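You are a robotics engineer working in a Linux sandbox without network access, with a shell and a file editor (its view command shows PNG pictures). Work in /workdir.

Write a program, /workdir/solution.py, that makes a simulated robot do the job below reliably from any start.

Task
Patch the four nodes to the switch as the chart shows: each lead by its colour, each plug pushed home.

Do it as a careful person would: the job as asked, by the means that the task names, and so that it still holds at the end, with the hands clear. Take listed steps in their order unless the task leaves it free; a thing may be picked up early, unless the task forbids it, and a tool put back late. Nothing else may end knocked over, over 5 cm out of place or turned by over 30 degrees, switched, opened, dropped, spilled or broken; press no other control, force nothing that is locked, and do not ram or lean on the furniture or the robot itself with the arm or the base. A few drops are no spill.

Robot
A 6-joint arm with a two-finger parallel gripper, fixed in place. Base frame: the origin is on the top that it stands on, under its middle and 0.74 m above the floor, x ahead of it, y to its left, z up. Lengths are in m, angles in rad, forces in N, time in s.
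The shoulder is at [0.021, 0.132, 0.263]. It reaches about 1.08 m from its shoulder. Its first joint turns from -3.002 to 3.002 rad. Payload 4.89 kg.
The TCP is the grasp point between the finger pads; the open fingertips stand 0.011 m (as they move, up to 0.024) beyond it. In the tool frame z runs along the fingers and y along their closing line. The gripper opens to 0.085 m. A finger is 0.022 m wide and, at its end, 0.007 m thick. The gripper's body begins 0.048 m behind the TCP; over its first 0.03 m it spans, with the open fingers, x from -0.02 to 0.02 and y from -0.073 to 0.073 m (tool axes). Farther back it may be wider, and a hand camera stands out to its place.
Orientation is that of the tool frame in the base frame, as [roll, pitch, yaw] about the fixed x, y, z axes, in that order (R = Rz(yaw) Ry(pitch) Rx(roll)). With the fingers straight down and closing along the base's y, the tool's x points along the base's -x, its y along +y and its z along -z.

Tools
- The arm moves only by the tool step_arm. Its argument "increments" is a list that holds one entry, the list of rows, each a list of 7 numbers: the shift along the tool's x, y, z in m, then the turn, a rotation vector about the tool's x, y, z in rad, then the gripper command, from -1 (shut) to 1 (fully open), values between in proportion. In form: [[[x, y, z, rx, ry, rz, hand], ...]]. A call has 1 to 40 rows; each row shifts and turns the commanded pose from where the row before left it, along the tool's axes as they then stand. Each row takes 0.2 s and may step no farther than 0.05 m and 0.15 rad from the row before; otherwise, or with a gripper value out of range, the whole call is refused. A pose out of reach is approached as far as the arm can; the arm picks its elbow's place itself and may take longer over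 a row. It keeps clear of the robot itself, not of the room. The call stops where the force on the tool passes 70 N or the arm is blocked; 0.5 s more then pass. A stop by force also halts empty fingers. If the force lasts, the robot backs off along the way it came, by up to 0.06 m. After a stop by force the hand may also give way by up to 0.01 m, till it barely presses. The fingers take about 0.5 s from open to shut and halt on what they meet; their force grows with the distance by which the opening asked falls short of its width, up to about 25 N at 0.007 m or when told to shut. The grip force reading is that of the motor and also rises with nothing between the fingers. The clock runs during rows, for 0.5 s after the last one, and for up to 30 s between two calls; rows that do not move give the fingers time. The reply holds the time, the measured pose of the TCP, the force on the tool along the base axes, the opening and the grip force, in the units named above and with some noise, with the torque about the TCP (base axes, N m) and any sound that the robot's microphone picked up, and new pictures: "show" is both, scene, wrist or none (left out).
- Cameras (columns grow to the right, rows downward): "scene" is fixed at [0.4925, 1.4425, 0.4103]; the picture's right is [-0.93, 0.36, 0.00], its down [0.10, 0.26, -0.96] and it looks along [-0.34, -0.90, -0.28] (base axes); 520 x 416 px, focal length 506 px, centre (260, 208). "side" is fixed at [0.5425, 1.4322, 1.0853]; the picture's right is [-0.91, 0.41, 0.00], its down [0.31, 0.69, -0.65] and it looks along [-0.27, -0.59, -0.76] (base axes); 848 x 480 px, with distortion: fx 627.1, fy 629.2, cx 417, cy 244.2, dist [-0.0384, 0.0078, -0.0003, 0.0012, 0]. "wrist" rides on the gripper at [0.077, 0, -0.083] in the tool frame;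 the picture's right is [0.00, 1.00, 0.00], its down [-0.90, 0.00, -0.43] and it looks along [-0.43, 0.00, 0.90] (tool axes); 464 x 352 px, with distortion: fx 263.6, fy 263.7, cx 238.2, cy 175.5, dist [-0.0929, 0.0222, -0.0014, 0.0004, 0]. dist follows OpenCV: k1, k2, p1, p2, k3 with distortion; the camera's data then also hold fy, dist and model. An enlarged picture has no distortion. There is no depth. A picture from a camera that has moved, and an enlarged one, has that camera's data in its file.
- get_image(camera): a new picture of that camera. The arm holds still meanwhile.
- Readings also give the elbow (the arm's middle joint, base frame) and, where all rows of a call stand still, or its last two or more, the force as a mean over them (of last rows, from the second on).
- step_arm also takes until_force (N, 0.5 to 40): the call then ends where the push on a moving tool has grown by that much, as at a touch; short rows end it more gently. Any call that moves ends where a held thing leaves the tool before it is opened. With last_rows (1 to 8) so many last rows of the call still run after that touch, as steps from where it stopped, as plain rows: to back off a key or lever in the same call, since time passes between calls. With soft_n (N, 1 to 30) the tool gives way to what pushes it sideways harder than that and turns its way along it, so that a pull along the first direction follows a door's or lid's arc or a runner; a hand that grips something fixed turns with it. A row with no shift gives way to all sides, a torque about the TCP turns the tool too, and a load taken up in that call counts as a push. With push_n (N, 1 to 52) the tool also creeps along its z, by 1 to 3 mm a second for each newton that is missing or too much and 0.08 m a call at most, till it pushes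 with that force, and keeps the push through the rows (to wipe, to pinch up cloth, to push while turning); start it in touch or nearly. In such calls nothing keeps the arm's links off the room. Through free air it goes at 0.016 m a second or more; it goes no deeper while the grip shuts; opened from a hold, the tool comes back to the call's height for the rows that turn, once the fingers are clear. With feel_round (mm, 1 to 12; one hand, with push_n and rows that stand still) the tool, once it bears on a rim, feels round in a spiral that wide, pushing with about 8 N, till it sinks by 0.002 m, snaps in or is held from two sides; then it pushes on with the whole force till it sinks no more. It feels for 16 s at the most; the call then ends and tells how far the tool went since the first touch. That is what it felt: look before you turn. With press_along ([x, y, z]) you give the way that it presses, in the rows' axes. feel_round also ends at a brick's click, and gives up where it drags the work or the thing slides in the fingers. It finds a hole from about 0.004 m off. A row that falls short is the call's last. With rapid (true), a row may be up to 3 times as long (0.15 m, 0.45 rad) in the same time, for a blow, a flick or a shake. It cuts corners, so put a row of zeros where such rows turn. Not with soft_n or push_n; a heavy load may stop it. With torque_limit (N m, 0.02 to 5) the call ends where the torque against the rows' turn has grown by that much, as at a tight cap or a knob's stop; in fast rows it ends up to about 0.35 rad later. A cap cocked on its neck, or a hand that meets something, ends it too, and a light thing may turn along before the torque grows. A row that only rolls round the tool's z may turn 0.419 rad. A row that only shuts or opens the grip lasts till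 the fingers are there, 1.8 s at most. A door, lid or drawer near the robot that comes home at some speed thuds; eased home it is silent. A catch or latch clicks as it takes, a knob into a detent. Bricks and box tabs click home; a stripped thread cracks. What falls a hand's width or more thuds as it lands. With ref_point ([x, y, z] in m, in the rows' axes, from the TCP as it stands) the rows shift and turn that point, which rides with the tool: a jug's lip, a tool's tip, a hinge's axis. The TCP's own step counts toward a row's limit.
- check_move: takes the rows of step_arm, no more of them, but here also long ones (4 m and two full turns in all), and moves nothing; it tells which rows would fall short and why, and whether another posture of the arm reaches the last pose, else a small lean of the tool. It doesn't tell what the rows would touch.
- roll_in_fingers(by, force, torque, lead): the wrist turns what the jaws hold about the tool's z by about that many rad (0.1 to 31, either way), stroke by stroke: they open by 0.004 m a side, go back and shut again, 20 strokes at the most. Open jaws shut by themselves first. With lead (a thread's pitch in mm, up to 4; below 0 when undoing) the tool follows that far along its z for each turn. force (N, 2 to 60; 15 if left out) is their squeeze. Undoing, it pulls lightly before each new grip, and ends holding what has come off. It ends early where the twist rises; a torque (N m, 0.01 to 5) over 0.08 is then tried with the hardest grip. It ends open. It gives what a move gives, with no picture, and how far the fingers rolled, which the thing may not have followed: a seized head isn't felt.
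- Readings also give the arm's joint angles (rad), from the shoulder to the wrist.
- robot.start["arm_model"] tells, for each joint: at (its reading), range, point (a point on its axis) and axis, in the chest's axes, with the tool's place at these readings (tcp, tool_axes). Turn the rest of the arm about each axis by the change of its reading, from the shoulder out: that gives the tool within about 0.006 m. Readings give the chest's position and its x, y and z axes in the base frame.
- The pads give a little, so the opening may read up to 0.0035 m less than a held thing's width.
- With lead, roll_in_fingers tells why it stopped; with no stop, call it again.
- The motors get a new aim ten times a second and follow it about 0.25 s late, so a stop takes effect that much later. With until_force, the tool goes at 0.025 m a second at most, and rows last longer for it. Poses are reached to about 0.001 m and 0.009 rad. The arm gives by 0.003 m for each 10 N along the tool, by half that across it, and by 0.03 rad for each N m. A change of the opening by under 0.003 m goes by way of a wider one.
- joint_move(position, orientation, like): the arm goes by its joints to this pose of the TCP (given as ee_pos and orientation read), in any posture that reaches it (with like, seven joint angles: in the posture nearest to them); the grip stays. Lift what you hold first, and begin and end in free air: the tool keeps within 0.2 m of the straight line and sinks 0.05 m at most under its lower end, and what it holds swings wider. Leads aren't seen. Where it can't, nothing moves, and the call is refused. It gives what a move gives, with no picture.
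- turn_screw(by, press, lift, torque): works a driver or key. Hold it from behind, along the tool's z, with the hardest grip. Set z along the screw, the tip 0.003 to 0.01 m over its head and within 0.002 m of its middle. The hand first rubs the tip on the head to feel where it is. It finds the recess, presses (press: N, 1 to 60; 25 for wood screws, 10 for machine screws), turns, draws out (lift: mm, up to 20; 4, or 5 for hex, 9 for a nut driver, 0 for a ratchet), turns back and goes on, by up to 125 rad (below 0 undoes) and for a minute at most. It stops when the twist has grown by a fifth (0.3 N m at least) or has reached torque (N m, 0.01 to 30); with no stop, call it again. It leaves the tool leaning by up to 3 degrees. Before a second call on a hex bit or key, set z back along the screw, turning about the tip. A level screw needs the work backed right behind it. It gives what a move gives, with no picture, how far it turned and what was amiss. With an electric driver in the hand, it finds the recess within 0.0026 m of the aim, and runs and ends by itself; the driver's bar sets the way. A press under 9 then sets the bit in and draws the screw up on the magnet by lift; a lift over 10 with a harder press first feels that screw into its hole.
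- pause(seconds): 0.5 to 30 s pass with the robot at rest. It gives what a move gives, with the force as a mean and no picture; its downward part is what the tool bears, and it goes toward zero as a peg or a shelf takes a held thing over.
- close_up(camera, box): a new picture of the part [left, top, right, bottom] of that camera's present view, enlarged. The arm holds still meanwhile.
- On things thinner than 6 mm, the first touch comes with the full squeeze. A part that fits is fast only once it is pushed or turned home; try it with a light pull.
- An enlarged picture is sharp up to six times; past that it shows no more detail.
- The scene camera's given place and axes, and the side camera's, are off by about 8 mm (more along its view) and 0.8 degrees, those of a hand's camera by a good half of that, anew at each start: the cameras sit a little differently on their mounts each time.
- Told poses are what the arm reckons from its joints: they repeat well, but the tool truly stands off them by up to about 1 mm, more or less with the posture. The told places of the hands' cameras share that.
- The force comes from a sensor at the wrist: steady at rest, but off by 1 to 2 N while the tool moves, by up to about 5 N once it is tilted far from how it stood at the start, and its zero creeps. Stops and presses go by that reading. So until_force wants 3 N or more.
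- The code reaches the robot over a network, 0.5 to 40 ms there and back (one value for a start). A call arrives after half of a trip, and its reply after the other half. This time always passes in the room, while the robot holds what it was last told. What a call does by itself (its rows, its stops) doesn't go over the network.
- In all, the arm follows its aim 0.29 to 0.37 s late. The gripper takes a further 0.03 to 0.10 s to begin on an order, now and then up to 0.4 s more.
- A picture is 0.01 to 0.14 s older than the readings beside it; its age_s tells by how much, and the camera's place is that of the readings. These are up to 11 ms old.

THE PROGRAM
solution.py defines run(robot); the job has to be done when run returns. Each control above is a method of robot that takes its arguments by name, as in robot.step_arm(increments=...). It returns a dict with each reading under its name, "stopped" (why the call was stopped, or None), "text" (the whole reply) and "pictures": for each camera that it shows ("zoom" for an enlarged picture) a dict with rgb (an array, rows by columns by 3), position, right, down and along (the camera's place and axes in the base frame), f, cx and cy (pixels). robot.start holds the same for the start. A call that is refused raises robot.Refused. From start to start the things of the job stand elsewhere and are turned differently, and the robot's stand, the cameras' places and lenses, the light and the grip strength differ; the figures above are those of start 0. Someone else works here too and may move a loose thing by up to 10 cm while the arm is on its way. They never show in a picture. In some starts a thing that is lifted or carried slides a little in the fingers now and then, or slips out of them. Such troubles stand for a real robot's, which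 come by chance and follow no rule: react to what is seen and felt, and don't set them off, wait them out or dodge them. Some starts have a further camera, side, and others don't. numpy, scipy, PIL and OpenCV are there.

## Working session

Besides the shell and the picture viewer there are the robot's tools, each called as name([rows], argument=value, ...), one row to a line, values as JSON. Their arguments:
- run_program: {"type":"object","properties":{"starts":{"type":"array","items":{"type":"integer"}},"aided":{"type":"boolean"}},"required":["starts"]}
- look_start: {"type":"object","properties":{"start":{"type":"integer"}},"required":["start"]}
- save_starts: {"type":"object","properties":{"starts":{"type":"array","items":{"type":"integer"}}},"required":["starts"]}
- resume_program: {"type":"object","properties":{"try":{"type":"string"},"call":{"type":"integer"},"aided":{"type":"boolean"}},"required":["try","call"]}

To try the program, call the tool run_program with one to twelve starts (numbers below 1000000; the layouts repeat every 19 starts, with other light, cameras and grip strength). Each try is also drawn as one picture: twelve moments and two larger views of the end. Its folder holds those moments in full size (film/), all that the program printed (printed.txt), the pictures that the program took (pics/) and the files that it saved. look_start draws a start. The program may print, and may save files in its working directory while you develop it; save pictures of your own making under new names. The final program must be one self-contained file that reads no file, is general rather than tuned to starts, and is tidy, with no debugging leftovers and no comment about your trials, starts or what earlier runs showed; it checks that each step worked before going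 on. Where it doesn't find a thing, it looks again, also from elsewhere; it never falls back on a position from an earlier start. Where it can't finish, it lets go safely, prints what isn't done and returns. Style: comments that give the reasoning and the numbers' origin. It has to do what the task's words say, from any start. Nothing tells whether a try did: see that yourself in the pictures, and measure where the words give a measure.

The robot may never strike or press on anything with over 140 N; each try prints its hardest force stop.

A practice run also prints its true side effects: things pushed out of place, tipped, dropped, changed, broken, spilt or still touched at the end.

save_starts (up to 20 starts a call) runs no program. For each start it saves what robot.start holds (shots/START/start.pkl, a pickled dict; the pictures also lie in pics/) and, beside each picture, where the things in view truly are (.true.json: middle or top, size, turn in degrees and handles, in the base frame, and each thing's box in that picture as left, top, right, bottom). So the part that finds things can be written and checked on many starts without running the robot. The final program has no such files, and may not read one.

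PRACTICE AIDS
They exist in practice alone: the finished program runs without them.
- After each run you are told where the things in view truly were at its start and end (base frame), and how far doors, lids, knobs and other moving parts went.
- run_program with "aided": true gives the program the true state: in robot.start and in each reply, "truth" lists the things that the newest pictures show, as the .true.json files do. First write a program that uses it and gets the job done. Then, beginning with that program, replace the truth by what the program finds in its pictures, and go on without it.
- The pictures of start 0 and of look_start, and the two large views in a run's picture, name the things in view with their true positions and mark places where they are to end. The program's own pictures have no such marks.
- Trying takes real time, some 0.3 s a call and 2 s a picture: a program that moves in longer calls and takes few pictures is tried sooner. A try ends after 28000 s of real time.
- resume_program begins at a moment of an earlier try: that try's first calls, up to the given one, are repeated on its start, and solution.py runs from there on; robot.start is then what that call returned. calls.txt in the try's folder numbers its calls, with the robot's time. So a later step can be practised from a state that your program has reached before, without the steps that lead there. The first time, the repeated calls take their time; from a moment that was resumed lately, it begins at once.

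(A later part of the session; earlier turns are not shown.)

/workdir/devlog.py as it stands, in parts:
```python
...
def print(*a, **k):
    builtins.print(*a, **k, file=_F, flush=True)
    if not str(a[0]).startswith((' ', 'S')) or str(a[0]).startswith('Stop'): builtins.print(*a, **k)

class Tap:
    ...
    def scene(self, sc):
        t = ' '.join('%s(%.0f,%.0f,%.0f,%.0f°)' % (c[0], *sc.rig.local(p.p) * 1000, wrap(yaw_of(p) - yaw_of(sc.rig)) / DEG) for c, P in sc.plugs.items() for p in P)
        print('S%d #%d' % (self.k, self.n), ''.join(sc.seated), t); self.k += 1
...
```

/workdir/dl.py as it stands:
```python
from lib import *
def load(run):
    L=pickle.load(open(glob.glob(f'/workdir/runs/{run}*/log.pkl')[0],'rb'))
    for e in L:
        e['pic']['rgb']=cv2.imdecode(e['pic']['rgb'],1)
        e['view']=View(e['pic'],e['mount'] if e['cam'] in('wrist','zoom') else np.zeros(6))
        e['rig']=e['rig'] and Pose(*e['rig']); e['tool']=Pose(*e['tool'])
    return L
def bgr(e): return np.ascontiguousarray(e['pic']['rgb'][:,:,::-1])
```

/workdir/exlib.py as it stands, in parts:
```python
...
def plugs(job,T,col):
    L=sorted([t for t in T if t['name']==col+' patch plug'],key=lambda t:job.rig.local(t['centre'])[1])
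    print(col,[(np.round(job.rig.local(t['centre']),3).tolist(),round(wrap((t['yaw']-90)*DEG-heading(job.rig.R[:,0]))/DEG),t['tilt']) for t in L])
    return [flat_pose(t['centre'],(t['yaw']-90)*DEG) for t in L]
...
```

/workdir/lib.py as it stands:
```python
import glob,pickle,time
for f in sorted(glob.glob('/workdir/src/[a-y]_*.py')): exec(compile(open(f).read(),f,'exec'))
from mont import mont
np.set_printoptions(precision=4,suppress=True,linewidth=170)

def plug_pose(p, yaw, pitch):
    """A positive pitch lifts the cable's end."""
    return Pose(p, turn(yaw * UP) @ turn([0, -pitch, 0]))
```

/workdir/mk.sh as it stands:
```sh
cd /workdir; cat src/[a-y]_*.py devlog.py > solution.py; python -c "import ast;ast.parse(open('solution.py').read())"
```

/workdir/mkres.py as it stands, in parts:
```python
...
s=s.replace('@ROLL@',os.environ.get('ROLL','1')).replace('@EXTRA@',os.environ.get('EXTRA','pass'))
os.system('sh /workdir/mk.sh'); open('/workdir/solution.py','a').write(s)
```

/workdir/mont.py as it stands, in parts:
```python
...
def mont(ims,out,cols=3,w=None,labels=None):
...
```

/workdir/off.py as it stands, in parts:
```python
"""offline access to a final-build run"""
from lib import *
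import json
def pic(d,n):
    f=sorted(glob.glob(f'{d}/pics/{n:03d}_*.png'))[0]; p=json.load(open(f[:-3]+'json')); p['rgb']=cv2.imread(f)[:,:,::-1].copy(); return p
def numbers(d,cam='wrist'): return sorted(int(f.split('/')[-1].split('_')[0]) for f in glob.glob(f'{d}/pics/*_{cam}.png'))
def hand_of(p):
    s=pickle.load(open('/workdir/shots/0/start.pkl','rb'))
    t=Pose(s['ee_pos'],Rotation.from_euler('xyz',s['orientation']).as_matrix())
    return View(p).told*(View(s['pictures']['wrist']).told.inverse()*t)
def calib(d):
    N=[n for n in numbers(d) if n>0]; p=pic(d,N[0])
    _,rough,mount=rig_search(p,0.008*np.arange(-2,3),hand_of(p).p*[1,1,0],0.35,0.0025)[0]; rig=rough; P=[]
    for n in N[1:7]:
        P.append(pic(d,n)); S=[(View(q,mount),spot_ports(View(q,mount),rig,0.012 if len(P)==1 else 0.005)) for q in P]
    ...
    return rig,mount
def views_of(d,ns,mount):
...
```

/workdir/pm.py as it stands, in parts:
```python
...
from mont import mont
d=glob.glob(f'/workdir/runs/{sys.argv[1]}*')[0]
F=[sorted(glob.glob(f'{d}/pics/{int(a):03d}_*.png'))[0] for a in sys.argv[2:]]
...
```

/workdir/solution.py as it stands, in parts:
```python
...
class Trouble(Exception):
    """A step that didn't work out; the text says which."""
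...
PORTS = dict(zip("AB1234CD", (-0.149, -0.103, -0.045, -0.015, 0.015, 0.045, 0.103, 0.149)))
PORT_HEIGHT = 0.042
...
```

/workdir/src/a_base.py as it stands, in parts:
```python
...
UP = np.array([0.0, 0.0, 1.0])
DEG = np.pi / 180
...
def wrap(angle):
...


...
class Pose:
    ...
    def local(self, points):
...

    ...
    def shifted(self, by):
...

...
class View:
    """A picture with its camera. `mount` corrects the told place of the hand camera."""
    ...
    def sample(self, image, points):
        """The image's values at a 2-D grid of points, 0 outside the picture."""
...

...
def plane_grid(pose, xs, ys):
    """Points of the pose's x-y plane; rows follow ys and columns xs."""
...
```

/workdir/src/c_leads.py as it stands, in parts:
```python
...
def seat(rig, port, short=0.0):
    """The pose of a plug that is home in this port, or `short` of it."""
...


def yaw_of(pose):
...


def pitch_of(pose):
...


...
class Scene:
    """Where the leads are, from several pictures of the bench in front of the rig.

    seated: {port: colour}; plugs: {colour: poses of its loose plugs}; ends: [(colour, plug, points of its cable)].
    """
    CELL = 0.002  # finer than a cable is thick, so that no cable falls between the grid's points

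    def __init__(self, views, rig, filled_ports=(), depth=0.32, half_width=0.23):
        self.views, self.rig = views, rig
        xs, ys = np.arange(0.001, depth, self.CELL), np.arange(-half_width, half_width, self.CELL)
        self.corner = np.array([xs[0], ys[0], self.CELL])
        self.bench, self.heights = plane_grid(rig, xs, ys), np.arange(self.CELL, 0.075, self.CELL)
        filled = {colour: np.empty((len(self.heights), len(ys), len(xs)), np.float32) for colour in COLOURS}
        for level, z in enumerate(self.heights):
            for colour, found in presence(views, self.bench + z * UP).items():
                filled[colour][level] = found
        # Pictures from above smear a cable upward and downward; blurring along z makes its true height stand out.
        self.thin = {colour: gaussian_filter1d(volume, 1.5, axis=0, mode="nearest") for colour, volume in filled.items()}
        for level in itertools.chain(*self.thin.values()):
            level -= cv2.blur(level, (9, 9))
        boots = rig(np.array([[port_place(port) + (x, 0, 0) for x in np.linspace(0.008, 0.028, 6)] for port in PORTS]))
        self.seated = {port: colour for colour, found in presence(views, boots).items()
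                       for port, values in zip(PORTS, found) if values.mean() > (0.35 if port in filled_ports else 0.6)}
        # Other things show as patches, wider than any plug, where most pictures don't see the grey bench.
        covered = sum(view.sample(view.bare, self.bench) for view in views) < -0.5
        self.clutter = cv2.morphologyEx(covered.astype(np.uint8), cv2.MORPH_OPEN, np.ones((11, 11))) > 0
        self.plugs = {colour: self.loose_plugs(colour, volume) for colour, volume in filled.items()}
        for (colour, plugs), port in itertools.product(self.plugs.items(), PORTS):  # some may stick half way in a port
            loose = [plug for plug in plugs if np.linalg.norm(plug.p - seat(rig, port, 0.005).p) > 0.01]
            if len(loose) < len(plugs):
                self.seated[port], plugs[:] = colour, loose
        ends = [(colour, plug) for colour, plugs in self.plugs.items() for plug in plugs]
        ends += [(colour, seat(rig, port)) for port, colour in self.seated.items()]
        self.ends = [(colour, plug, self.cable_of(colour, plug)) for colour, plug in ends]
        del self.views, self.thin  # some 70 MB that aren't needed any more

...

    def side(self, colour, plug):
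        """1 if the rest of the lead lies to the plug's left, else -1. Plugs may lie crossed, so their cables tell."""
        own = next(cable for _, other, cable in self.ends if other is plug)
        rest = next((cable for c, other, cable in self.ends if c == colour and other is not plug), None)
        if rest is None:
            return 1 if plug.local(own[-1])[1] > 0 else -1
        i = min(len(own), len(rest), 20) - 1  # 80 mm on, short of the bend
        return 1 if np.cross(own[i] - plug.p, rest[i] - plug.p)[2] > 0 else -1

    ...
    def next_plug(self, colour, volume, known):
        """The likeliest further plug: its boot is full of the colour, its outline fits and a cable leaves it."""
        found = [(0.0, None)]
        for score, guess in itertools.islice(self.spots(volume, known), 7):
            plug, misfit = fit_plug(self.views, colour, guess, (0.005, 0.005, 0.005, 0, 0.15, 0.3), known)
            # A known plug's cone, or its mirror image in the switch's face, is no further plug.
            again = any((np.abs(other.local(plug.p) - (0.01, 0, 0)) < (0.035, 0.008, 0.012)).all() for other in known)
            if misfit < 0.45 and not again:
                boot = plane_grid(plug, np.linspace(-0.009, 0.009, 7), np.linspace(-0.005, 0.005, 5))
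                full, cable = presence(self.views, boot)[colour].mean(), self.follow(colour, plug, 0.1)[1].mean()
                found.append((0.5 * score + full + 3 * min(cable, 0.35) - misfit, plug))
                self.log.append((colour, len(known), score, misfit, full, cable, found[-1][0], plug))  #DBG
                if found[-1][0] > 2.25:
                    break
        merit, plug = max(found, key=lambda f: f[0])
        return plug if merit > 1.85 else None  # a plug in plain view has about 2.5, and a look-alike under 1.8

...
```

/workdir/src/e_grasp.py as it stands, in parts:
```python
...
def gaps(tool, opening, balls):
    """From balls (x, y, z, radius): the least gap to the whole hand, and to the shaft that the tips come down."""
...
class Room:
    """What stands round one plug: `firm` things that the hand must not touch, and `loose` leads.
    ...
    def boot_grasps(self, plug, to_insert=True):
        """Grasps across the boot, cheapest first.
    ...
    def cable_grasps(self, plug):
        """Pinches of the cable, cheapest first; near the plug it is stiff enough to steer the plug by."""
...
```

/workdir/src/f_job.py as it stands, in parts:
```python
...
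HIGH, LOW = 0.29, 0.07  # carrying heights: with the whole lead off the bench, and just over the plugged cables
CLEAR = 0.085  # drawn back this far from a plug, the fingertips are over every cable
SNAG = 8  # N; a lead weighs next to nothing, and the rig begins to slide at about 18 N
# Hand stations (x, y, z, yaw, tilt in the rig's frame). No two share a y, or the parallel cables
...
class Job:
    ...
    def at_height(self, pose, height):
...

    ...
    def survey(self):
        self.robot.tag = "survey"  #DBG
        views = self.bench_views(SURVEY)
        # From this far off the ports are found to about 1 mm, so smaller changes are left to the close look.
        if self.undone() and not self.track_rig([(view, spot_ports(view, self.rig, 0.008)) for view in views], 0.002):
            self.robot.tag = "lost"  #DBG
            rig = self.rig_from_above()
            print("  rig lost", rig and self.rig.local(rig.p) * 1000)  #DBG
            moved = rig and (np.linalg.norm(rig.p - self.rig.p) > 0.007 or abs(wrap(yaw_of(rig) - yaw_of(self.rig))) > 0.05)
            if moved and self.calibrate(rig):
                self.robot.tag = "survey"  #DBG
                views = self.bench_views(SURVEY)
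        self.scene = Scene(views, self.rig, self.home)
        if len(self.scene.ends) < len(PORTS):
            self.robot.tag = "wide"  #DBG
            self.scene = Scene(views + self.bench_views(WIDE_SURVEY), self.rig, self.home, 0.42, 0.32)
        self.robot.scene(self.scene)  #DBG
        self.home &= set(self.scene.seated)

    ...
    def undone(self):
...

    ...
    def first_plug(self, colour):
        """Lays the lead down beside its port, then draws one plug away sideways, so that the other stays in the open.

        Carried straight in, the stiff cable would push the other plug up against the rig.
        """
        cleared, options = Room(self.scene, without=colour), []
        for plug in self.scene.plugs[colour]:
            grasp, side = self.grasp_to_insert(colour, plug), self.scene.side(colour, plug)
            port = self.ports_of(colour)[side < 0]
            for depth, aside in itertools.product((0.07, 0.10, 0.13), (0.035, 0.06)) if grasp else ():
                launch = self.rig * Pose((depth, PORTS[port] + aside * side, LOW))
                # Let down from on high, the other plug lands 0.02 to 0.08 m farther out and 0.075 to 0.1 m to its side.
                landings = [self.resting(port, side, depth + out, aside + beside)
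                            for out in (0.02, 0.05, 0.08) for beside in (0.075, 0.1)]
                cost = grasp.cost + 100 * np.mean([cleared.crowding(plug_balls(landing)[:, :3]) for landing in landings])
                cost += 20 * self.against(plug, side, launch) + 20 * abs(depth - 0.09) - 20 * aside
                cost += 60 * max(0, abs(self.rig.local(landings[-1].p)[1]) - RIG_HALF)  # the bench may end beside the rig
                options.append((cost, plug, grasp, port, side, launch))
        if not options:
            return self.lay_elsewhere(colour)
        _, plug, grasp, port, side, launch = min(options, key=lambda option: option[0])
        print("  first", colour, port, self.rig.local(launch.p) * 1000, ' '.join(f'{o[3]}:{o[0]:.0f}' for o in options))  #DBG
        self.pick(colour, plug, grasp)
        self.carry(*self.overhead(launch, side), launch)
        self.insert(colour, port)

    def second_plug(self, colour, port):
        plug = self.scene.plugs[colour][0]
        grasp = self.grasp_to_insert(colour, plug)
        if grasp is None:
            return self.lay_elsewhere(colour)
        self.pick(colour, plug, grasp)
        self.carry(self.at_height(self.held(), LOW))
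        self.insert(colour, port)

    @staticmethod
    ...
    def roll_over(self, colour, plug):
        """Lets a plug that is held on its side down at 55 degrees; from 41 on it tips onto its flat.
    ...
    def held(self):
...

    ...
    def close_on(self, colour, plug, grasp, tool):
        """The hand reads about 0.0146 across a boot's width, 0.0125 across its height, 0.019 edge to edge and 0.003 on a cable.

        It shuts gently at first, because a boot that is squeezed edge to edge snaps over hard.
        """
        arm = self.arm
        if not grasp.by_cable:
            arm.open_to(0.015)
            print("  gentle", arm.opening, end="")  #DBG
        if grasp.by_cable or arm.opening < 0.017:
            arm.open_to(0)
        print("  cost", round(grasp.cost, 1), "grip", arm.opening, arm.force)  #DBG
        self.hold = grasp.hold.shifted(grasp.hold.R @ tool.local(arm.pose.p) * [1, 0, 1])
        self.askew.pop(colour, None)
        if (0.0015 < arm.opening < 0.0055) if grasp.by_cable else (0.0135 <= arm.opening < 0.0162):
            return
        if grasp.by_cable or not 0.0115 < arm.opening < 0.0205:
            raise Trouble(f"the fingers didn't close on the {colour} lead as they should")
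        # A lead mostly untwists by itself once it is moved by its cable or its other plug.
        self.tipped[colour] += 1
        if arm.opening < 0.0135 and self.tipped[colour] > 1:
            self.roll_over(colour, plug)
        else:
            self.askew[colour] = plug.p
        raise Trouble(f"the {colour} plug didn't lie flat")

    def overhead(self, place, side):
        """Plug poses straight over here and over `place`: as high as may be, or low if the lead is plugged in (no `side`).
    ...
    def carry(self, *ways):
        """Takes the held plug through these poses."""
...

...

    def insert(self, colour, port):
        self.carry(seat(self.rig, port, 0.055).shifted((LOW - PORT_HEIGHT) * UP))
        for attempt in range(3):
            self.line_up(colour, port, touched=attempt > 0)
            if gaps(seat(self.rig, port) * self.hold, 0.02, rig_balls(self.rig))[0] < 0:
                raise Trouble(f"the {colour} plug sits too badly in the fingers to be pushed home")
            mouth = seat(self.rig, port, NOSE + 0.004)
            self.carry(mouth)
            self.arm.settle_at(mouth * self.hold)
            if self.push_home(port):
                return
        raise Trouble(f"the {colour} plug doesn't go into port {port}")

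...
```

View /workdir/v/m.png

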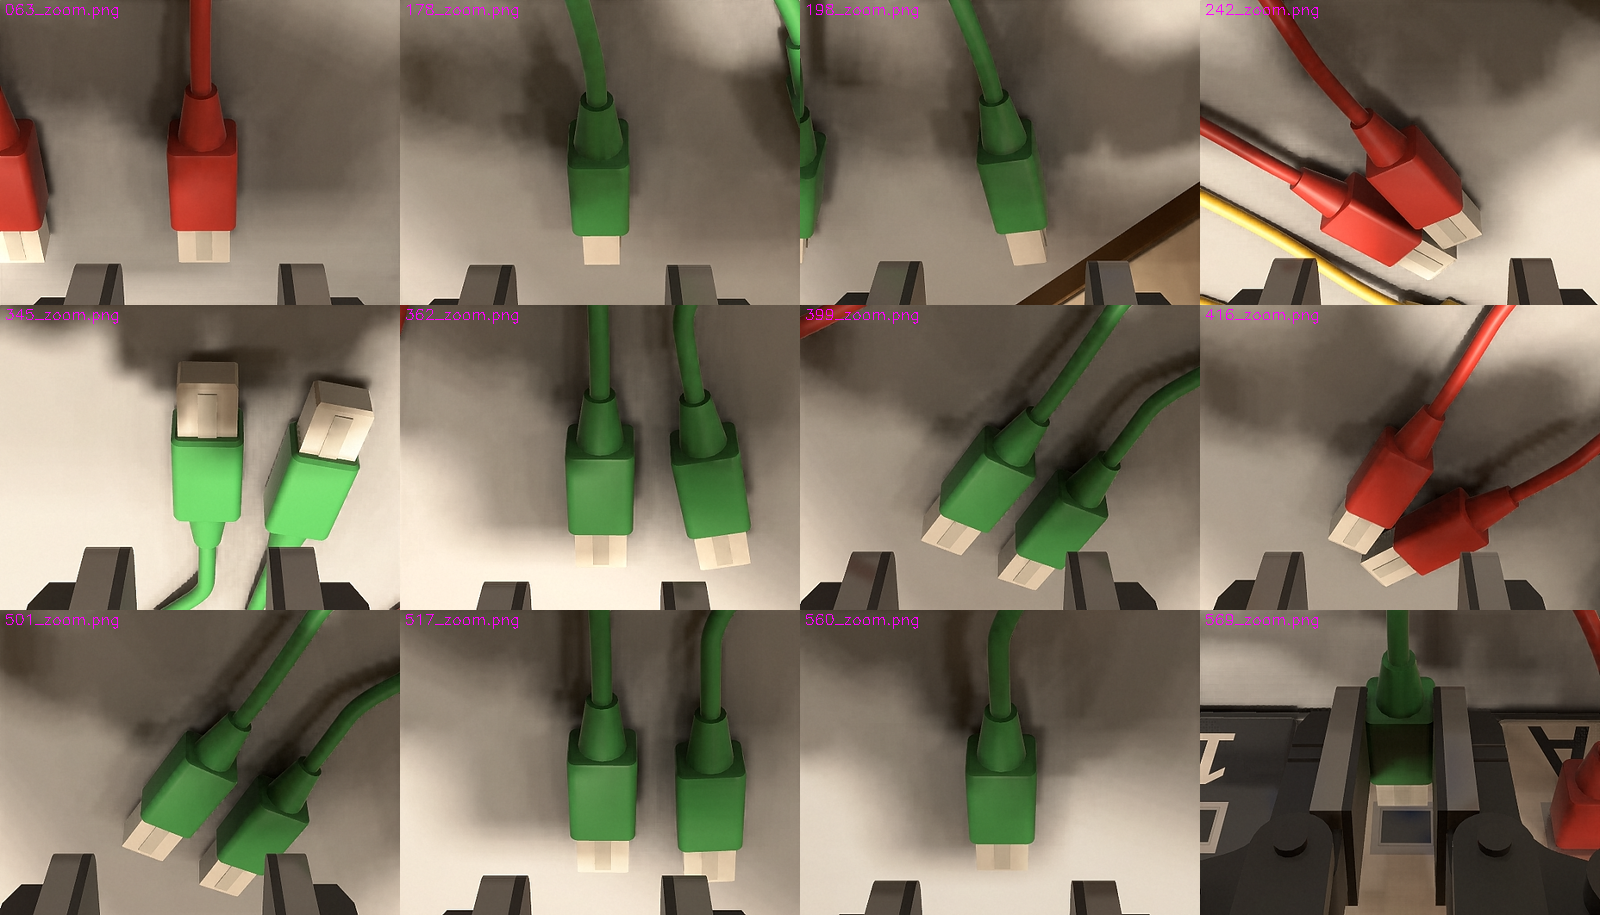

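```bash
cd /workdir; cat > t18.py <<'EOF'
from off import *
import sys
d=glob.glob(f'runs/{sys.argv[1]}*')[0]; rig,mount=calib(d)
# second survey station
N=[n for n in numbers(d) if n>20 and np.linalg.norm(rig.local(hand_of(pic(d,n)).p)-(0.18,-0.03,0.19))<0.02]
ims=[]
for n in N:
    V=[View(pic(d,m),mount) for m in (n,)]
    pts=plane_grid(rig.shifted(0.005*UP),np.arange(0,0.4,0.001),np.arange(-0.22,0.22,0.001))
    ims.append(V[0].sample(V[0].rgb,pts)[:,:,::-1].copy())
mont(ims,'v/m.png',7,228,[str(n) for n in N])
EOF
python t18.py 022_start202
```

```text
(no output)
```

View /workdir/v/m.png

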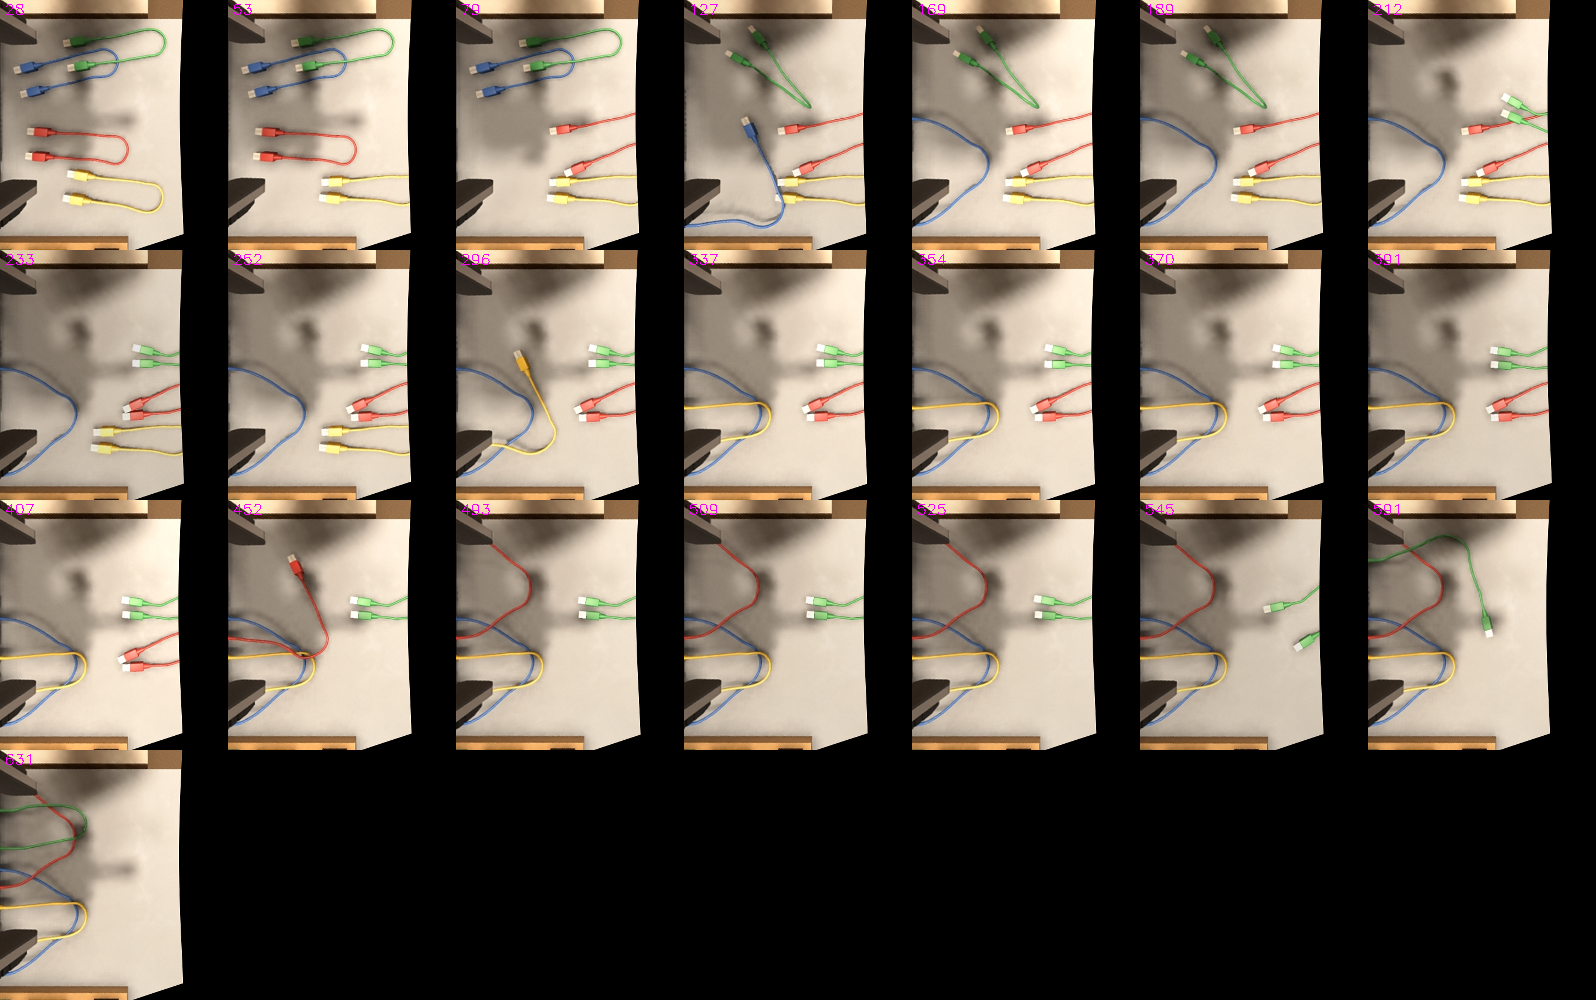

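```bash
cd /workdir; cat resume.py; sed -n 325,375p runs/022_start202/calls.txt | tr '\n' ';'; cat > t17.py <<'EOF'
from off import *
d='runs/022_start202'; rig,mount=calib(d)
for ns in ([335,337,339,341],[491,493,495,497]):
    V=views_of(d,ns,mount); sc=Scene(V,rig,set())
    print(sc.seated)
    for p in sc.plugs['green']:
        print((rig.local(p.p)*1000).round(1), round(wrap(yaw_of(p)-yaw_of(rig))/DEG))
        R=Room(sc,p)
        for G in (R.boot_grasps(p)[:3],R.boot_grasps(p,False)[:3],R.cable_grasps(p)[:2]):
            print('   ',[(round(g.cost,1),round(g.opening*1000),(np.array(gaps(g.tool,g.opening,R.loose))*1000).round(1).tolist()) for g in G])
EOF
python t17.py
```

```text
# ---- development only: picks up the state of a logged run
def run(robot):
    robot = Tap(robot); job = Job(robot); robot.job = job
    job.rig = Pose(@RIG@); job.mount = np.array(@MOUNT@); job.home = set(@HOME@); job.scene = 0
    job.wanted = dict(zip('A3B1C4D2', ['red'] * 2 + ['green'] * 2 + ['yellow'] * 2 + ['blue'] * 2))
    try:
        @EXTRA@
        job.patch()
    except Trouble as t: print('Stopped:', t)
    finally: robot.dump()
    print('home', sorted(job.home))
325 673.0 s get_image;326 673.0 s close_up;327 674.3 s step_arm;328 676.7 s step_arm;329 677.9 s step_arm;330 679.6 s step_arm;331 681.9 s step_arm;332 681.9 s get_image;333 683.3 s step_arm;334 683.3 s get_image;335 684.8 s step_arm;336 684.8 s get_image;337 686.3 s step_arm;338 686.3 s get_image;339 694.3 s step_arm;340 696.5 s step_arm;341 697.8 s step_arm;342 700.3 s step_arm;343 701.7 s step_arm;344 703.6 s step_arm;345 730.4 s step_arm;346 731.4 s step_arm;347 733.5 s step_arm;348 735.0 s step_arm;349 736.7 s step_arm;350 738.9 s step_arm;351 739.0 s get_image;352 740.4 s step_arm;353 740.4 s get_image;354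 742.0 s step_arm;355 742.0 s get_image;356 743.5 s step_arm;357 743.5 s get_image;358 750.4 s step_arm;359 752.7 s step_arm;360 752.7 s get_image;361 752.7 s close_up;362 754.0 s step_arm;363 756.5 s step_arm;364 757.7 s step_arm;365 759.4 s step_arm;366 762.3 s step_arm;367 762.3 s get_image;368 764.6 s step_arm;369 764.6 s get_image;370 767.0 s step_arm;371 767.0 s get_image;372 768.5 s step_arm;373 768.5 s get_image;374 775.3 s step_arm;375 777.5 s step_arm;{'4': 'yellow', 'C': 'yellow', '2': 'blue', 'D': 'blue'}
[257.3 -43.7   6. ] 15
    [(np.float64(24.1), 20, [-4.8, -4.8]), (np.float64(24.6), 20, [-5.1, -5.1]), (np.float64(25.1), 20, [-5.1, -5.1])]
    [(np.float64(20.0), 20, [-3.0, -3.0]), (np.float64(20.2), 20, [-3.2, -3.2]), (np.float64(20.3), 20, [-3.0, -3.0])]
    [(np.float64(19.5), 15, [-3.3, -3.3]), (np.float64(20.6), 15, [-3.3, -3.3])]
[256.8 -21.5   6. ] 3
    [(np.float64(21.7), 20, [-3.8, -3.8]), (np.float64(21.8), 20, [-4.0, -4.0]), (np.float64(22.9), 20, [-4.3, -4.3])]
    [(np.float64(20.7), 20, [-2.5, -3.1]), (np.float64(21.0), 20, [-2.5, -3.1]), (np.float64(21.4), 20, [-3.5, -3.5])]
    [(np.float64(17.7), 15, [-2.7, -2.7]), (np.float64(18.8), 15, [-2.7, -2.7])]Traceback (most recent call last):
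  File "/workdir/t17.py", line 4, in <module>
    V=views_of(d,ns,mount); sc=Scene(V,rig,set())
  File "/workdir/off.py", line 19, in views_of
    P=[pic(d,n) for n in ns]; white=white_of(np.vstack([p['rgb'][:200,100:360] for p in P[:4]]))
       ~~~^^^^^
  File "/workdir/off.py", line 5, in pic
    f=sorted(glob.glob(f'{d}/pics/{n:03d}_*.png'))[0]; p=json.load(open(f[:-3]+'json')); p['rgb']=cv2.imread(f)[:,:,::-1].copy(); return p
      ~~~~~~~~~~~~~~~~~~~~~~~~~~~~~~~~~~~~~~~~~~~~^^^
IndexError: list index out of range
```

```bash
cd /workdir; cat > t19.py <<'EOF'
from dl import *
import os
n=0
for d in sorted(glob.glob('runs/018*')+glob.glob('runs/021*')+glob.glob('runs/012*')):
    if not os.path.exists(d+'/log.pkl'): continue
    try: L=load(d[5:])
    except Exception as x: print(d,x); continue
    E=[e for e in L if e['tag']=='survey'][-4:]
    if not E: continue
    P={(t['name'][:1],round(t['centre'][0],2),round(t['centre'][1],2)):t for e in E for t in (e['truth'] or []) if 'plug' in t['name'] and t['centre'][2]>0.035}
    off=[round(wrap((t['yaw']-90)*DEG-yaw_of(E[0]['rig']))/DEG) for t in P.values()]
    print(d[5:],off)
EOF
python t19.py; cat ev.py | head -50
```

```text
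012_start29 []
012_start30 []
012_start31 []
012_start32 []
012_start34 []
012_start37 []
012_start38 []
018_start101 [3, -3, 0, 1, 0, 0, 3, -1]
018_start102 [1, -3, 0, 1, 0, 0, 3, -1]
018_start103 [1, -2, 1, 0, 0, 0, 4, -2]
018_start104 [3, -2, 3, -1, 0, 0, 3, -2]
018_start105 [2, -3, 0, -3, -3, 2, -3]
018_start107 [1, -2, -179, 180, 0, 0, 1, -2]
018_start108 [3, -2, 0, 0, 0, 0, 3, -2]
018_start113 [2, -1, -1, -1, -2]
018_start95 [0, -2, 0, 0, 2, -1]
018_start98 [1, -3, 0, 0, 0, -1, 2, -2]
018_start99 [3, -2, 0, 1, 1, 0, 3, -2]
021_start114 [0, -3, 0, 0, 0, 0, 3, -2]
021_start119 [3, -2, 1, 1, 0, 0, 3, -3]
021_start123 [1, -2, -1, 0, 0, -1, 2, -1]
021_start124 [3, -2, 0, 0, 0, 0, 3, -3]
021_start126 [1, -1, 0, 0, 0, 0, 2, -3]
021_start128 [0, -3, -1, -1, -1, -1, 2, -3]
021_start130 [1, -3, 0, 0, 0, 0, 2, -3]
021_start131 [3, -3, 0, 0, 0, 0, 3, -3]
021_start132 [2, -1, 0, 0, 0, 0, 2, -1]
"""ev.py out run[:k,k] ... : scene against the truth"""
import sys,os
os.environ['OMP_NUM_THREADS']=os.environ['OPENBLAS_NUM_THREADS']='1'
from t6 import *
cv2.setNumThreads(1); OUT=[]
for a in sys.argv[2:]:
    run,_,ks=a.partition(':'); L=load(run)
    for k in (map(int,ks.split(',')) if ks else sorted({e['k'] for e in L})):
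        S=[e for e in L if e['k']==k and e['tag']=='survey'][-4:]
        if len(S)<3 or len(S[0]['home'])==8 or (run=='018_start105' and k>13): continue
        rig=([e for e in L if e['n']>S[-1]['n']] or [S[-1]])[0]['rig']; T=truths(S); Scene.log=[]; t0=time.time()
        sc=Scene(leadviews(S)[0],rig,S[0]['home']); dt=time.time()-t0
        def err(c,p):
            t=min([t for t in T if t['name'].startswith(c)],key=lambda t:np.linalg.norm(t['centre']-p.p),default=None)
            if t is None: return 999,0
            return np.linalg.norm(p.p-t['centre'])*1000, wrap(2*(yaw_of(p)-(t['yaw']-90)*DEG))/2/DEG
        bad=['%s%s e%.0f y%.0f'%(c[0],np.round(rig.local(p.p)*1000).astype(int),*err(c,p)) for c,P in sc.plugs.items() for p in P if err(c,p)[0]>3 or abs(err(c,p)[1])>8]
        if bad or len(sc.ends)!=8 or ks: print(run[9:],k,'%.1fs'%dt,len(sc.ends),*bad,flush=True)
        OUT+=[dict(name=f'{run[9:]}:{k}',c=l[0],known=l[1],score=l[2],misfit=l[3],full=l[4],cable=l[5],merit=l[6],local=rig.local(l[7].p),err=err(l[0],l[7])) for l in Scene.log]
pickle.dump(OUT,open(sys.argv[1],'wb'))
```

```bash
cd /workdir; python - <<'EOF'
def sub(f,a,b):
    s=open(f).read(); assert s.count(a)==1,(f,a,s.count(a)); open(f,'w').write(s.replace(a,b))
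C='src/c_leads.py'; J='src/f_job.py'
sub(C,'''    seated: {port: colour}; plugs: {colour: poses of its loose plugs}; ends: [(colour, plug, points of its cable)].
''','''    seated: {port: colour}; plugs: {colour: poses of its loose plugs}; ends: [(colour, plug, points of its cable)].
    A `wide` scene covers more of the bench and is less choosy about what it takes for a plug.
''')
sub(C,'''filled_ports=(), depth=0.32, half_width=0.23):
        self.views, self.rig = views, rig
''','''filled_ports, wide=False):
        self.views, self.rig, self.wide = views, rig, wide
        depth, half_width = (0.42, 0.32) if wide else (0.32, 0.23)
''')
sub(C,'''                found.append((0.5 * score + full + 3 * min(cable, 0.35) - misfit, plug))
''','''                # A kink hides the cable from the search. Look-alikes are parts of bigger things, not alone on the bench.
                cell = (self.rig.local(plug.p) - self.corner) / self.CELL
                alone = self.wide and not map_coordinates(self.clutter, cell[1::-1, None], order=0, mode="nearest")[0]
                found.append((0.5 * score + full + 3 * min(cable, 0.35) - misfit + 0.4 * alone, plug))
''')
sub(C,'''                if found[-1][0] > 2.25:
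''','''                if found[-1][0] > 2.25 + 0.4 * alone:
''')
sub(J,'''        if len(self.scene.ends) < len(PORTS):
''','''        if len(self.scene.ends) < len(PORTS) or any(self.failures[colour] % 4 == 2 for colour in self.undone()):
''')
sub(J,'''self.rig, self.home, 0.42, 0.32)''','''self.rig, self.home, wide=True)''')
sub(J,'''        self.scene = Scene(views, self.rig, self.home)
''','''        self.scene = Scene(views, self.rig, self.home)
        # Look farther afield for a missing plug, and for more places to pinch a cable whose plugs won't be taken.
''')
sub(J,'''        self.carry(*self.overhead(launch, side), launch)
        self.insert(colour, port)
''','''        self.carry(*self.overhead(launch, side), launch)
        self.insert(colour, plug, port)
''')
sub(J,'''        self.carry(self.at_height(self.held(), LOW))
        self.insert(colour, port)
''','''        self.carry(self.at_height(self.held(), LOW))
        self.insert(colour, plug, port)
''')
sub(J,'''            self.insert(colour, port)

    def release''','''            self.insert(colour, plug, port)

    def release''')
sub(J,'''    def insert(self, colour, port):
        self.carry(seat(self.rig, port, 0.055).shifted((LOW - PORT_HEIGHT) * UP))
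        for attempt in range(3):
''','''    def insert(self, colour, plug, port):
        """Brings the held plug, which lay at `plug`, home."""
        above = seat(self.rig, port, 0.055).shifted((LOW - PORT_HEIGHT) * UP)
        self.carry(above)
        for attempt in range(3):
            if self.arm.opening < ON_SIDE:  # gripped aslant, it seemed wider till it was jolted square
                self.tipped[colour] += 1
                self.carry(seat(self.rig, port, 0.055), above)
                self.roll_over(colour, plug)
                raise Trouble(f"the {colour} plug was on its side in the fingers")
''')
sub(J,'''(0.0135 <= arm.opening < 0.0162)''','''(ON_SIDE <= arm.opening < 0.0162)''')
sub(J,'''        if arm.opening < 0.0135 and self.tipped''','''        if arm.opening < ON_SIDE and self.tipped''')
sub(J,'''SNAG = 8  #''','''ON_SIDE = 0.0135  # half way between what the hand reads across a boot's width and across its height
SNAG = 8  #''')
EOF
cat > t17.py <<'EOF'
from off import *
d='runs/022_start203'; rig,mount=calib(d)
V=views_of(d,[655,657,659,661,664,666,668,670],mount); Scene.log.clear(); sc=Scene(V,rig,set('AB1234C'),True)
print(sc.seated,{c:[rig.local(p.p) for p in P] for c,P in sc.plugs.items()})
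for l in Scene.log: print(l[0],l[1],np.round(l[2:7],2),rig.local(l[7].p),yaw_of(l[7])/DEG,pitch_of(l[7])/DEG)
p=sc.plugs['blue'][0]; R=Room(sc,p); print(len(R.own))
for G in (R.boot_grasps(p)[:3],R.boot_grasps(p,False)[:3],R.cable_grasps(p)[:2]):
    print('   ',[(round(g.cost,1),round(g.opening*1000)) for g in G])
EOF
python t17.py
cat > mkres2.py <<'EOF'
"""mkres2.py run home [extra]: resume build for a run without log"""
import sys,os
from off import *
d=glob.glob(f'runs/{sys.argv[1]}*')[0]; rig,mount=calib(d)
s=open('resume.py').read().replace('@RIG@',f"{rig.p.tolist()}, {rig.R.tolist()}").replace('@MOUNT@',str(mount.tolist())).replace('@HOME@',repr(sys.argv[2]))
s=s.replace('@EXTRA@',os.environ.get('EXTRA','pass'))
os.system('sh /workdir/mk.sh'); open('/workdir/solution.py','a').write(s)
EOF
python mkres2.py 022_start203 A32; sed -n 225,262p runs/022_start203/calls.txt | awk '{printf "%s:%s ",$1,$4}'
```

```text
{'A': 'red', '3': 'red', '4': 'yellow', 'C': 'yellow', 'B': 'green', '1': 'green', '2': 'blue'} {'red': [], 'yellow': [], 'green': [], 'blue': [array([0.0465, 0.1434, 0.0106])]}
blue 1 [0.87 0.07 1.03 0.12 2.14] [0.0465 0.1434 0.0106] 16.416345544005335 11.518491539611102
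blue 1 [0.82 0.28 0.85 0.08 1.62] [0.1776 0.2911 0.0616] -4.790223500522075 -14.586172412266519
blue 1 [0.74 0.07 1.03 0.12 2.07] [0.0464 0.1434 0.0105] 16.462450360387265 11.473995812396131
blue 1 [0.74 0.18 0.76 0.09 1.61] [0.1729 0.2968 0.0568] -3.981847428149765 -16.24257312402634
blue 1 [0.67 0.2  0.79 0.1  1.61] [0.1716 0.3014 0.0516] 1.5953751702881385 -21.50774908667224
8
    [(np.float64(0.0), 24), (np.float64(0.3), 24), (np.float64(0.3), 24)]
    [(np.float64(0.0), 24), (np.float64(0.3), 24), (np.float64(0.3), 24)]
    [(np.float64(0.6), 15), (np.float64(0.8), 15)]
225:step_arm 226:get_image 227:step_arm 228:get_image 229:step_arm 230:step_arm 231:get_image 232:close_up 233:step_arm 234:step_arm 235:step_arm 236:step_arm 237:step_arm 238:step_arm 239:step_arm 240:get_image 241:close_up 242:step_arm 243:step_arm 244:step_arm 245:step_arm 246:step_arm 247:step_arm 248:step_arm 249:step_arm 250:step_arm 251:step_arm 252:step_arm 253:step_arm 254:step_arm 255:step_arm 256:step_arm 257:step_arm 258:get_image 259:close_up 260:step_arm 261:step_arm 262:step_arm 
```

```bash
cd /workdir; python - <<'EOF'
def sub(f,a,b):
    s=open(f).read(); assert s.count(a)==1,(f,a,s.count(a)); open(f,'w').write(s.replace(a,b))
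C='src/c_leads.py'
sub(C,'''        covered = sum(view.sample(view.bare, self.bench) for view in views) < -0.5
        self.clutter = cv2.morphologyEx(covered.astype(np.uint8), cv2.MORPH_OPEN, np.ones((11, 11))) > 0
''','''        votes = sum(view.sample(view.bare, self.bench) for view in views)
        self.clutter = cv2.morphologyEx(np.uint8(votes < -0.5), cv2.MORPH_OPEN, np.ones((11, 11))) > 0
        self.bare_share = cv2.blur(np.float32(votes > 0.5), (31, 31))  # of the 62 mm square round each point
''')
sub(C,'''not map_coordinates(self.clutter, cell[1::-1, None], order=0, mode="nearest")[0]''','''map_coordinates(self.bare_share, cell[1::-1, None], order=0, mode="nearest")[0] > 0.6''')
EOF
cat >> t17.py <<'EOF'
for l in Scene.log:
    cell=(rig.local(l[7].p)-sc.corner)/sc.CELL; print(map_coordinates(sc.bare_share, cell[1::-1, None], order=0, mode="nearest"))
im=np.hstack([sc.bare_share*255,sc.clutter*255]).astype(np.uint8); cv2.imwrite('v/m.png',cv2.resize(im,None,fx=2,fy=2))
EOF
python t17.py; cat > pc.py <<'EOF'
"""pc.py run pic... : call number of a picture"""
import sys,glob
d=glob.glob(f'/workdir/runs/{sys.argv[1]}*')[0]
C=[int(l.split()[0]) for l in open(d+'/calls.txt') if l.split()[-1] in('get_image','close_up')]
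P=sorted(int(f.split('/')[-1].split('_')[0]) for f in glob.glob(d+'/pics/*.png')); P=[p for p in P if p>0]
print(len(C),len(P),{int(a):C[P.index(int(a))] for a in sys.argv[2:]})
EOF
python pc.py 022_start203 253 259 264 273 582 586 655
```

```text
{'A': 'red', '3': 'red', '4': 'yellow', 'C': 'yellow', 'B': 'green', '1': 'green', '2': 'blue'} {'red': [], 'yellow': [], 'green': [], 'blue': [array([0.0465, 0.1434, 0.0106])]}
blue 1 [0.87 0.07 1.03 0.12 2.14] [0.0465 0.1434 0.0106] 16.416345544005335 11.518491539611102
blue 1 [0.82 0.28 0.85 0.08 1.62] [0.1776 0.2911 0.0616] -4.790223500522075 -14.586172412266519
blue 1 [0.74 0.07 1.03 0.12 2.07] [0.0464 0.1434 0.0105] 16.462450360387265 11.473995812396131
blue 1 [0.74 0.18 0.76 0.09 1.61] [0.1729 0.2968 0.0568] -3.981847428149765 -16.24257312402634
blue 1 [0.67 0.2  0.79 0.1  1.61] [0.1716 0.3014 0.0516] 1.5953751702881385 -21.50774908667224
8
    [(np.float64(0.0), 24), (np.float64(0.3), 24), (np.float64(0.3), 24)]
    [(np.float64(0.0), 24), (np.float64(0.3), 24), (np.float64(0.3), 24)]
    [(np.float64(0.6), 15), (np.float64(0.8), 15)]
[0.7867]
[0.6857]
[0.7867]
[0.7503]
[0.847]
350 350 {253: 222, 259: 228, 264: 232, 273: 241, 582: 537, 586: 541, 655: 608}
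```

View /workdir/v/m.png

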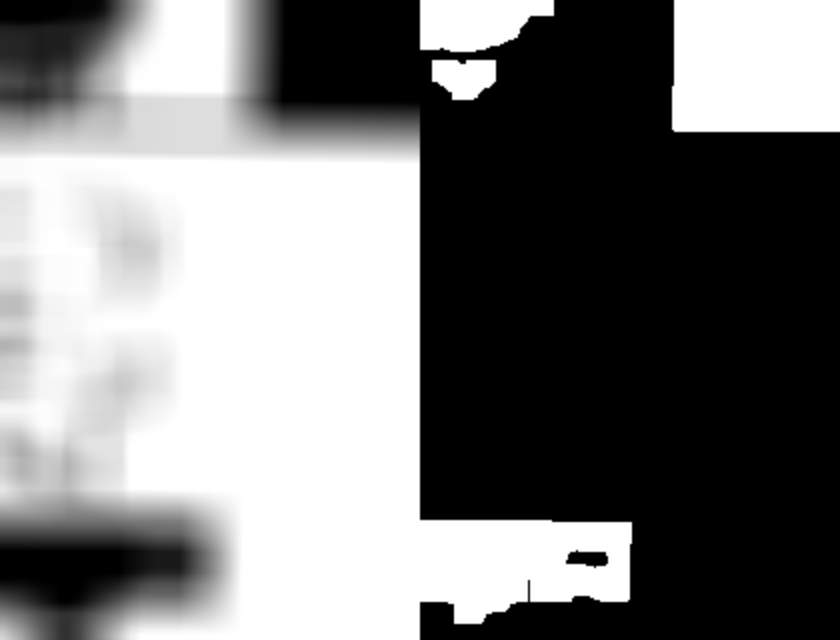

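```bash
cd /workdir; python - <<'EOF'
def sub(f,a,b):
    s=open(f).read(); assert s.count(a)==1,(f,a,s.count(a)); open(f,'w').write(s.replace(a,b))
C='src/c_leads.py'
sub(C,'''        votes = sum(view.sample(view.bare, self.bench) for view in views)
        self.clutter = cv2.morphologyEx(np.uint8(votes < -0.5), cv2.MORPH_OPEN, np.ones((11, 11))) > 0
        self.bare_share = cv2.blur(np.float32(votes > 0.5), (31, 31))  # of the 62 mm square round each point
''','''        covered = sum(view.sample(view.bare, self.bench) for view in views) < -0.5
        self.clutter = cv2.morphologyEx(covered.astype(np.uint8), cv2.MORPH_OPEN, np.ones((11, 11))) > 0
''')
s=open(C).read(); a=s.index("                # A kink hides the cable"); b=s.index("                self.log.append")
s=s[:a]+'''                # A kink may hide the cable from the search; but look-alikes never lie on the open bench.
                benefit = 0.4 * (self.wide and self.on_open_bench(plug))
                found.append((0.5 * score + full + 3 * min(cable, 0.35) - misfit + benefit, plug))
'''+s[b:]
s=s.replace("2.25 + 0.4 * alone","2.25 + benefit")
s=s.replace('''    def side(self, colour, plug):''','''    def on_open_bench(self, plug):
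        place = self.rig.local(plug.p)
        cell = (place - self.corner) / self.CELL
        return place[2] < 0.025 and not map_coordinates(self.clutter, cell[1::-1, None], order=0, mode="nearest")[0]

    def side(self, colour, plug):''')
open(C,'w').write(s)
EOF
sed -i '/^for l in Scene.log:$/,$d' t17.py; python t17.py; python mkres2.py 022_start203 A32
```

```text
{'A': 'red', '3': 'red', '4': 'yellow', 'C': 'yellow', 'B': 'green', '1': 'green', '2': 'blue'} {'red': [], 'yellow': [], 'green': [], 'blue': [array([0.0465, 0.1434, 0.0106])]}
blue 1 [0.87 0.07 1.03 0.12 2.14] [0.0465 0.1434 0.0106] 16.416345544005335 11.518491539611102
blue 1 [0.82 0.28 0.85 0.08 1.22] [0.1776 0.2911 0.0616] -4.790223500522075 -14.586172412266519
blue 1 [0.74 0.07 1.03 0.12 2.07] [0.0464 0.1434 0.0105] 16.462450360387265 11.473995812396131
blue 1 [0.74 0.18 0.76 0.09 1.21] [0.1729 0.2968 0.0568] -3.981847428149765 -16.24257312402634
blue 1 [0.67 0.2  0.79 0.1  1.21] [0.1716 0.3014 0.0516] 1.5953751702881385 -21.50774908667224
8
    [(np.float64(0.0), 24), (np.float64(0.3), 24), (np.float64(0.3), 24)]
    [(np.float64(0.0), 24), (np.float64(0.3), 24), (np.float64(0.3), 24)]
    [(np.float64(0.6), 15), (np.float64(0.8), 15)]
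```

resume_program(try="022_start203", call=221, aided=true)

```text
start 203: the program ran to its end; ended at 1374 s after 495 calls; force stops 0; side effects: none; picture: runs/023_start203/film.png
truly, at the start (base frame, m): red patch lead middle [0.245, 0.788, 0.003]; red patch plug middle [0.155, 0.76, 0.006], turned 93.0 degrees; red patch plug middle [0.152, 0.803, 0.006], turned 93.0 degrees; green patch lead middle [0.332, 0.618, 0.003]; green patch plug middle [0.242, 0.592, 0.006], turned 94.0 degrees; green patch plug middle [0.24, 0.635, 0.006], turned 94.0 degrees; yellow patch lead middle [0.344, 0.816, 0.003]; yellow patch plug middle [0.255, 0.79, 0.007], turned 92.0 degrees; yellow patch plug middle [0.252, 0.833, 0.006], turned 93.0 degrees; blue patch lead middle [0.249, 0.684, 0.003]; blue patch plug middle [0.156, 0.67, 0.006], turned 85.0 degrees; blue patch plug middle [0.16, 0.713, 0.006], turned 85.0 degrees; orange t-shirt middle [0.127, 0.393, 0.03], its own corners (two of the hem, then the upper outer ends) [[0.162, 0.382, 0.002], [0.152, 0.324, 0.002], [0.171, 0.361, 0.023], [0.092, 0.393, 0.001]], the middle of its top edge [0.093, 0.33, 0.002], 21% lying open; patch rig middle [0.048, 0.742, 0.04], turned 89.0 degrees
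truly, at the end (base frame, m): red patch lead middle [0.188, 0.674, 0.022]; red patch plug middle [0.108, 0.594, 0.042], turned 92.0 degrees; red patch plug middle [0.11, 0.756, 0.042], turned 87.0 degrees; green patch lead middle [0.198, 0.666, 0.023]; green patch plug middle [0.109, 0.639, 0.042], turned 89.0 degrees; green patch plug middle [0.11, 0.697, 0.042], turned 89.0 degrees; yellow patch lead middle [0.198, 0.819, 0.021]; yellow patch plug middle [0.111, 0.787, 0.042], turned 89.0 degrees; yellow patch plug middle [0.11, 0.845, 0.042], turned 89.0 degrees; blue patch lead middle [0.204, 0.78, 0.032]; blue patch plug middle [0.11, 0.727, 0.042], turned 91.0 degrees; blue patch plug middle [0.195, 0.823, 0.02], turned -152.0 degrees; orange t-shirt middle [0.127, 0.393, 0.03], its own corners (two of the hem, then the upper outer ends) [[0.162, 0.382, 0.002], [0.152, 0.324, 0.002], [0.171, 0.361, 0.023], [0.092, 0.393, 0.001]], the middle of its top edge [0.093, 0.33, 0.002], 21% lying open; patch rig middle [0.048, 0.742, 0.04], turned 89.0 degrees; patch chart middle [-0.082, 0.736, 0.13], turned 87.0 degrees; yellow node module middle [0.178, 0.955, 0.031], turned 90.0 degrees
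the blue plug was on its side in the fingers; looking again
the blue plug was on its side in the fingers; looking again
the fingers met something beside the blue plug; looking again
the fingers didn't close on the yellow lead as they should; looking again
no free blue plug shows; looking again
no free blue plug shows; looking again
no free blue plug shows; looking again
Stopped: too many troubles (dev)
home ['1', '2', '3', '4', 'A', 'B', 'C']
```

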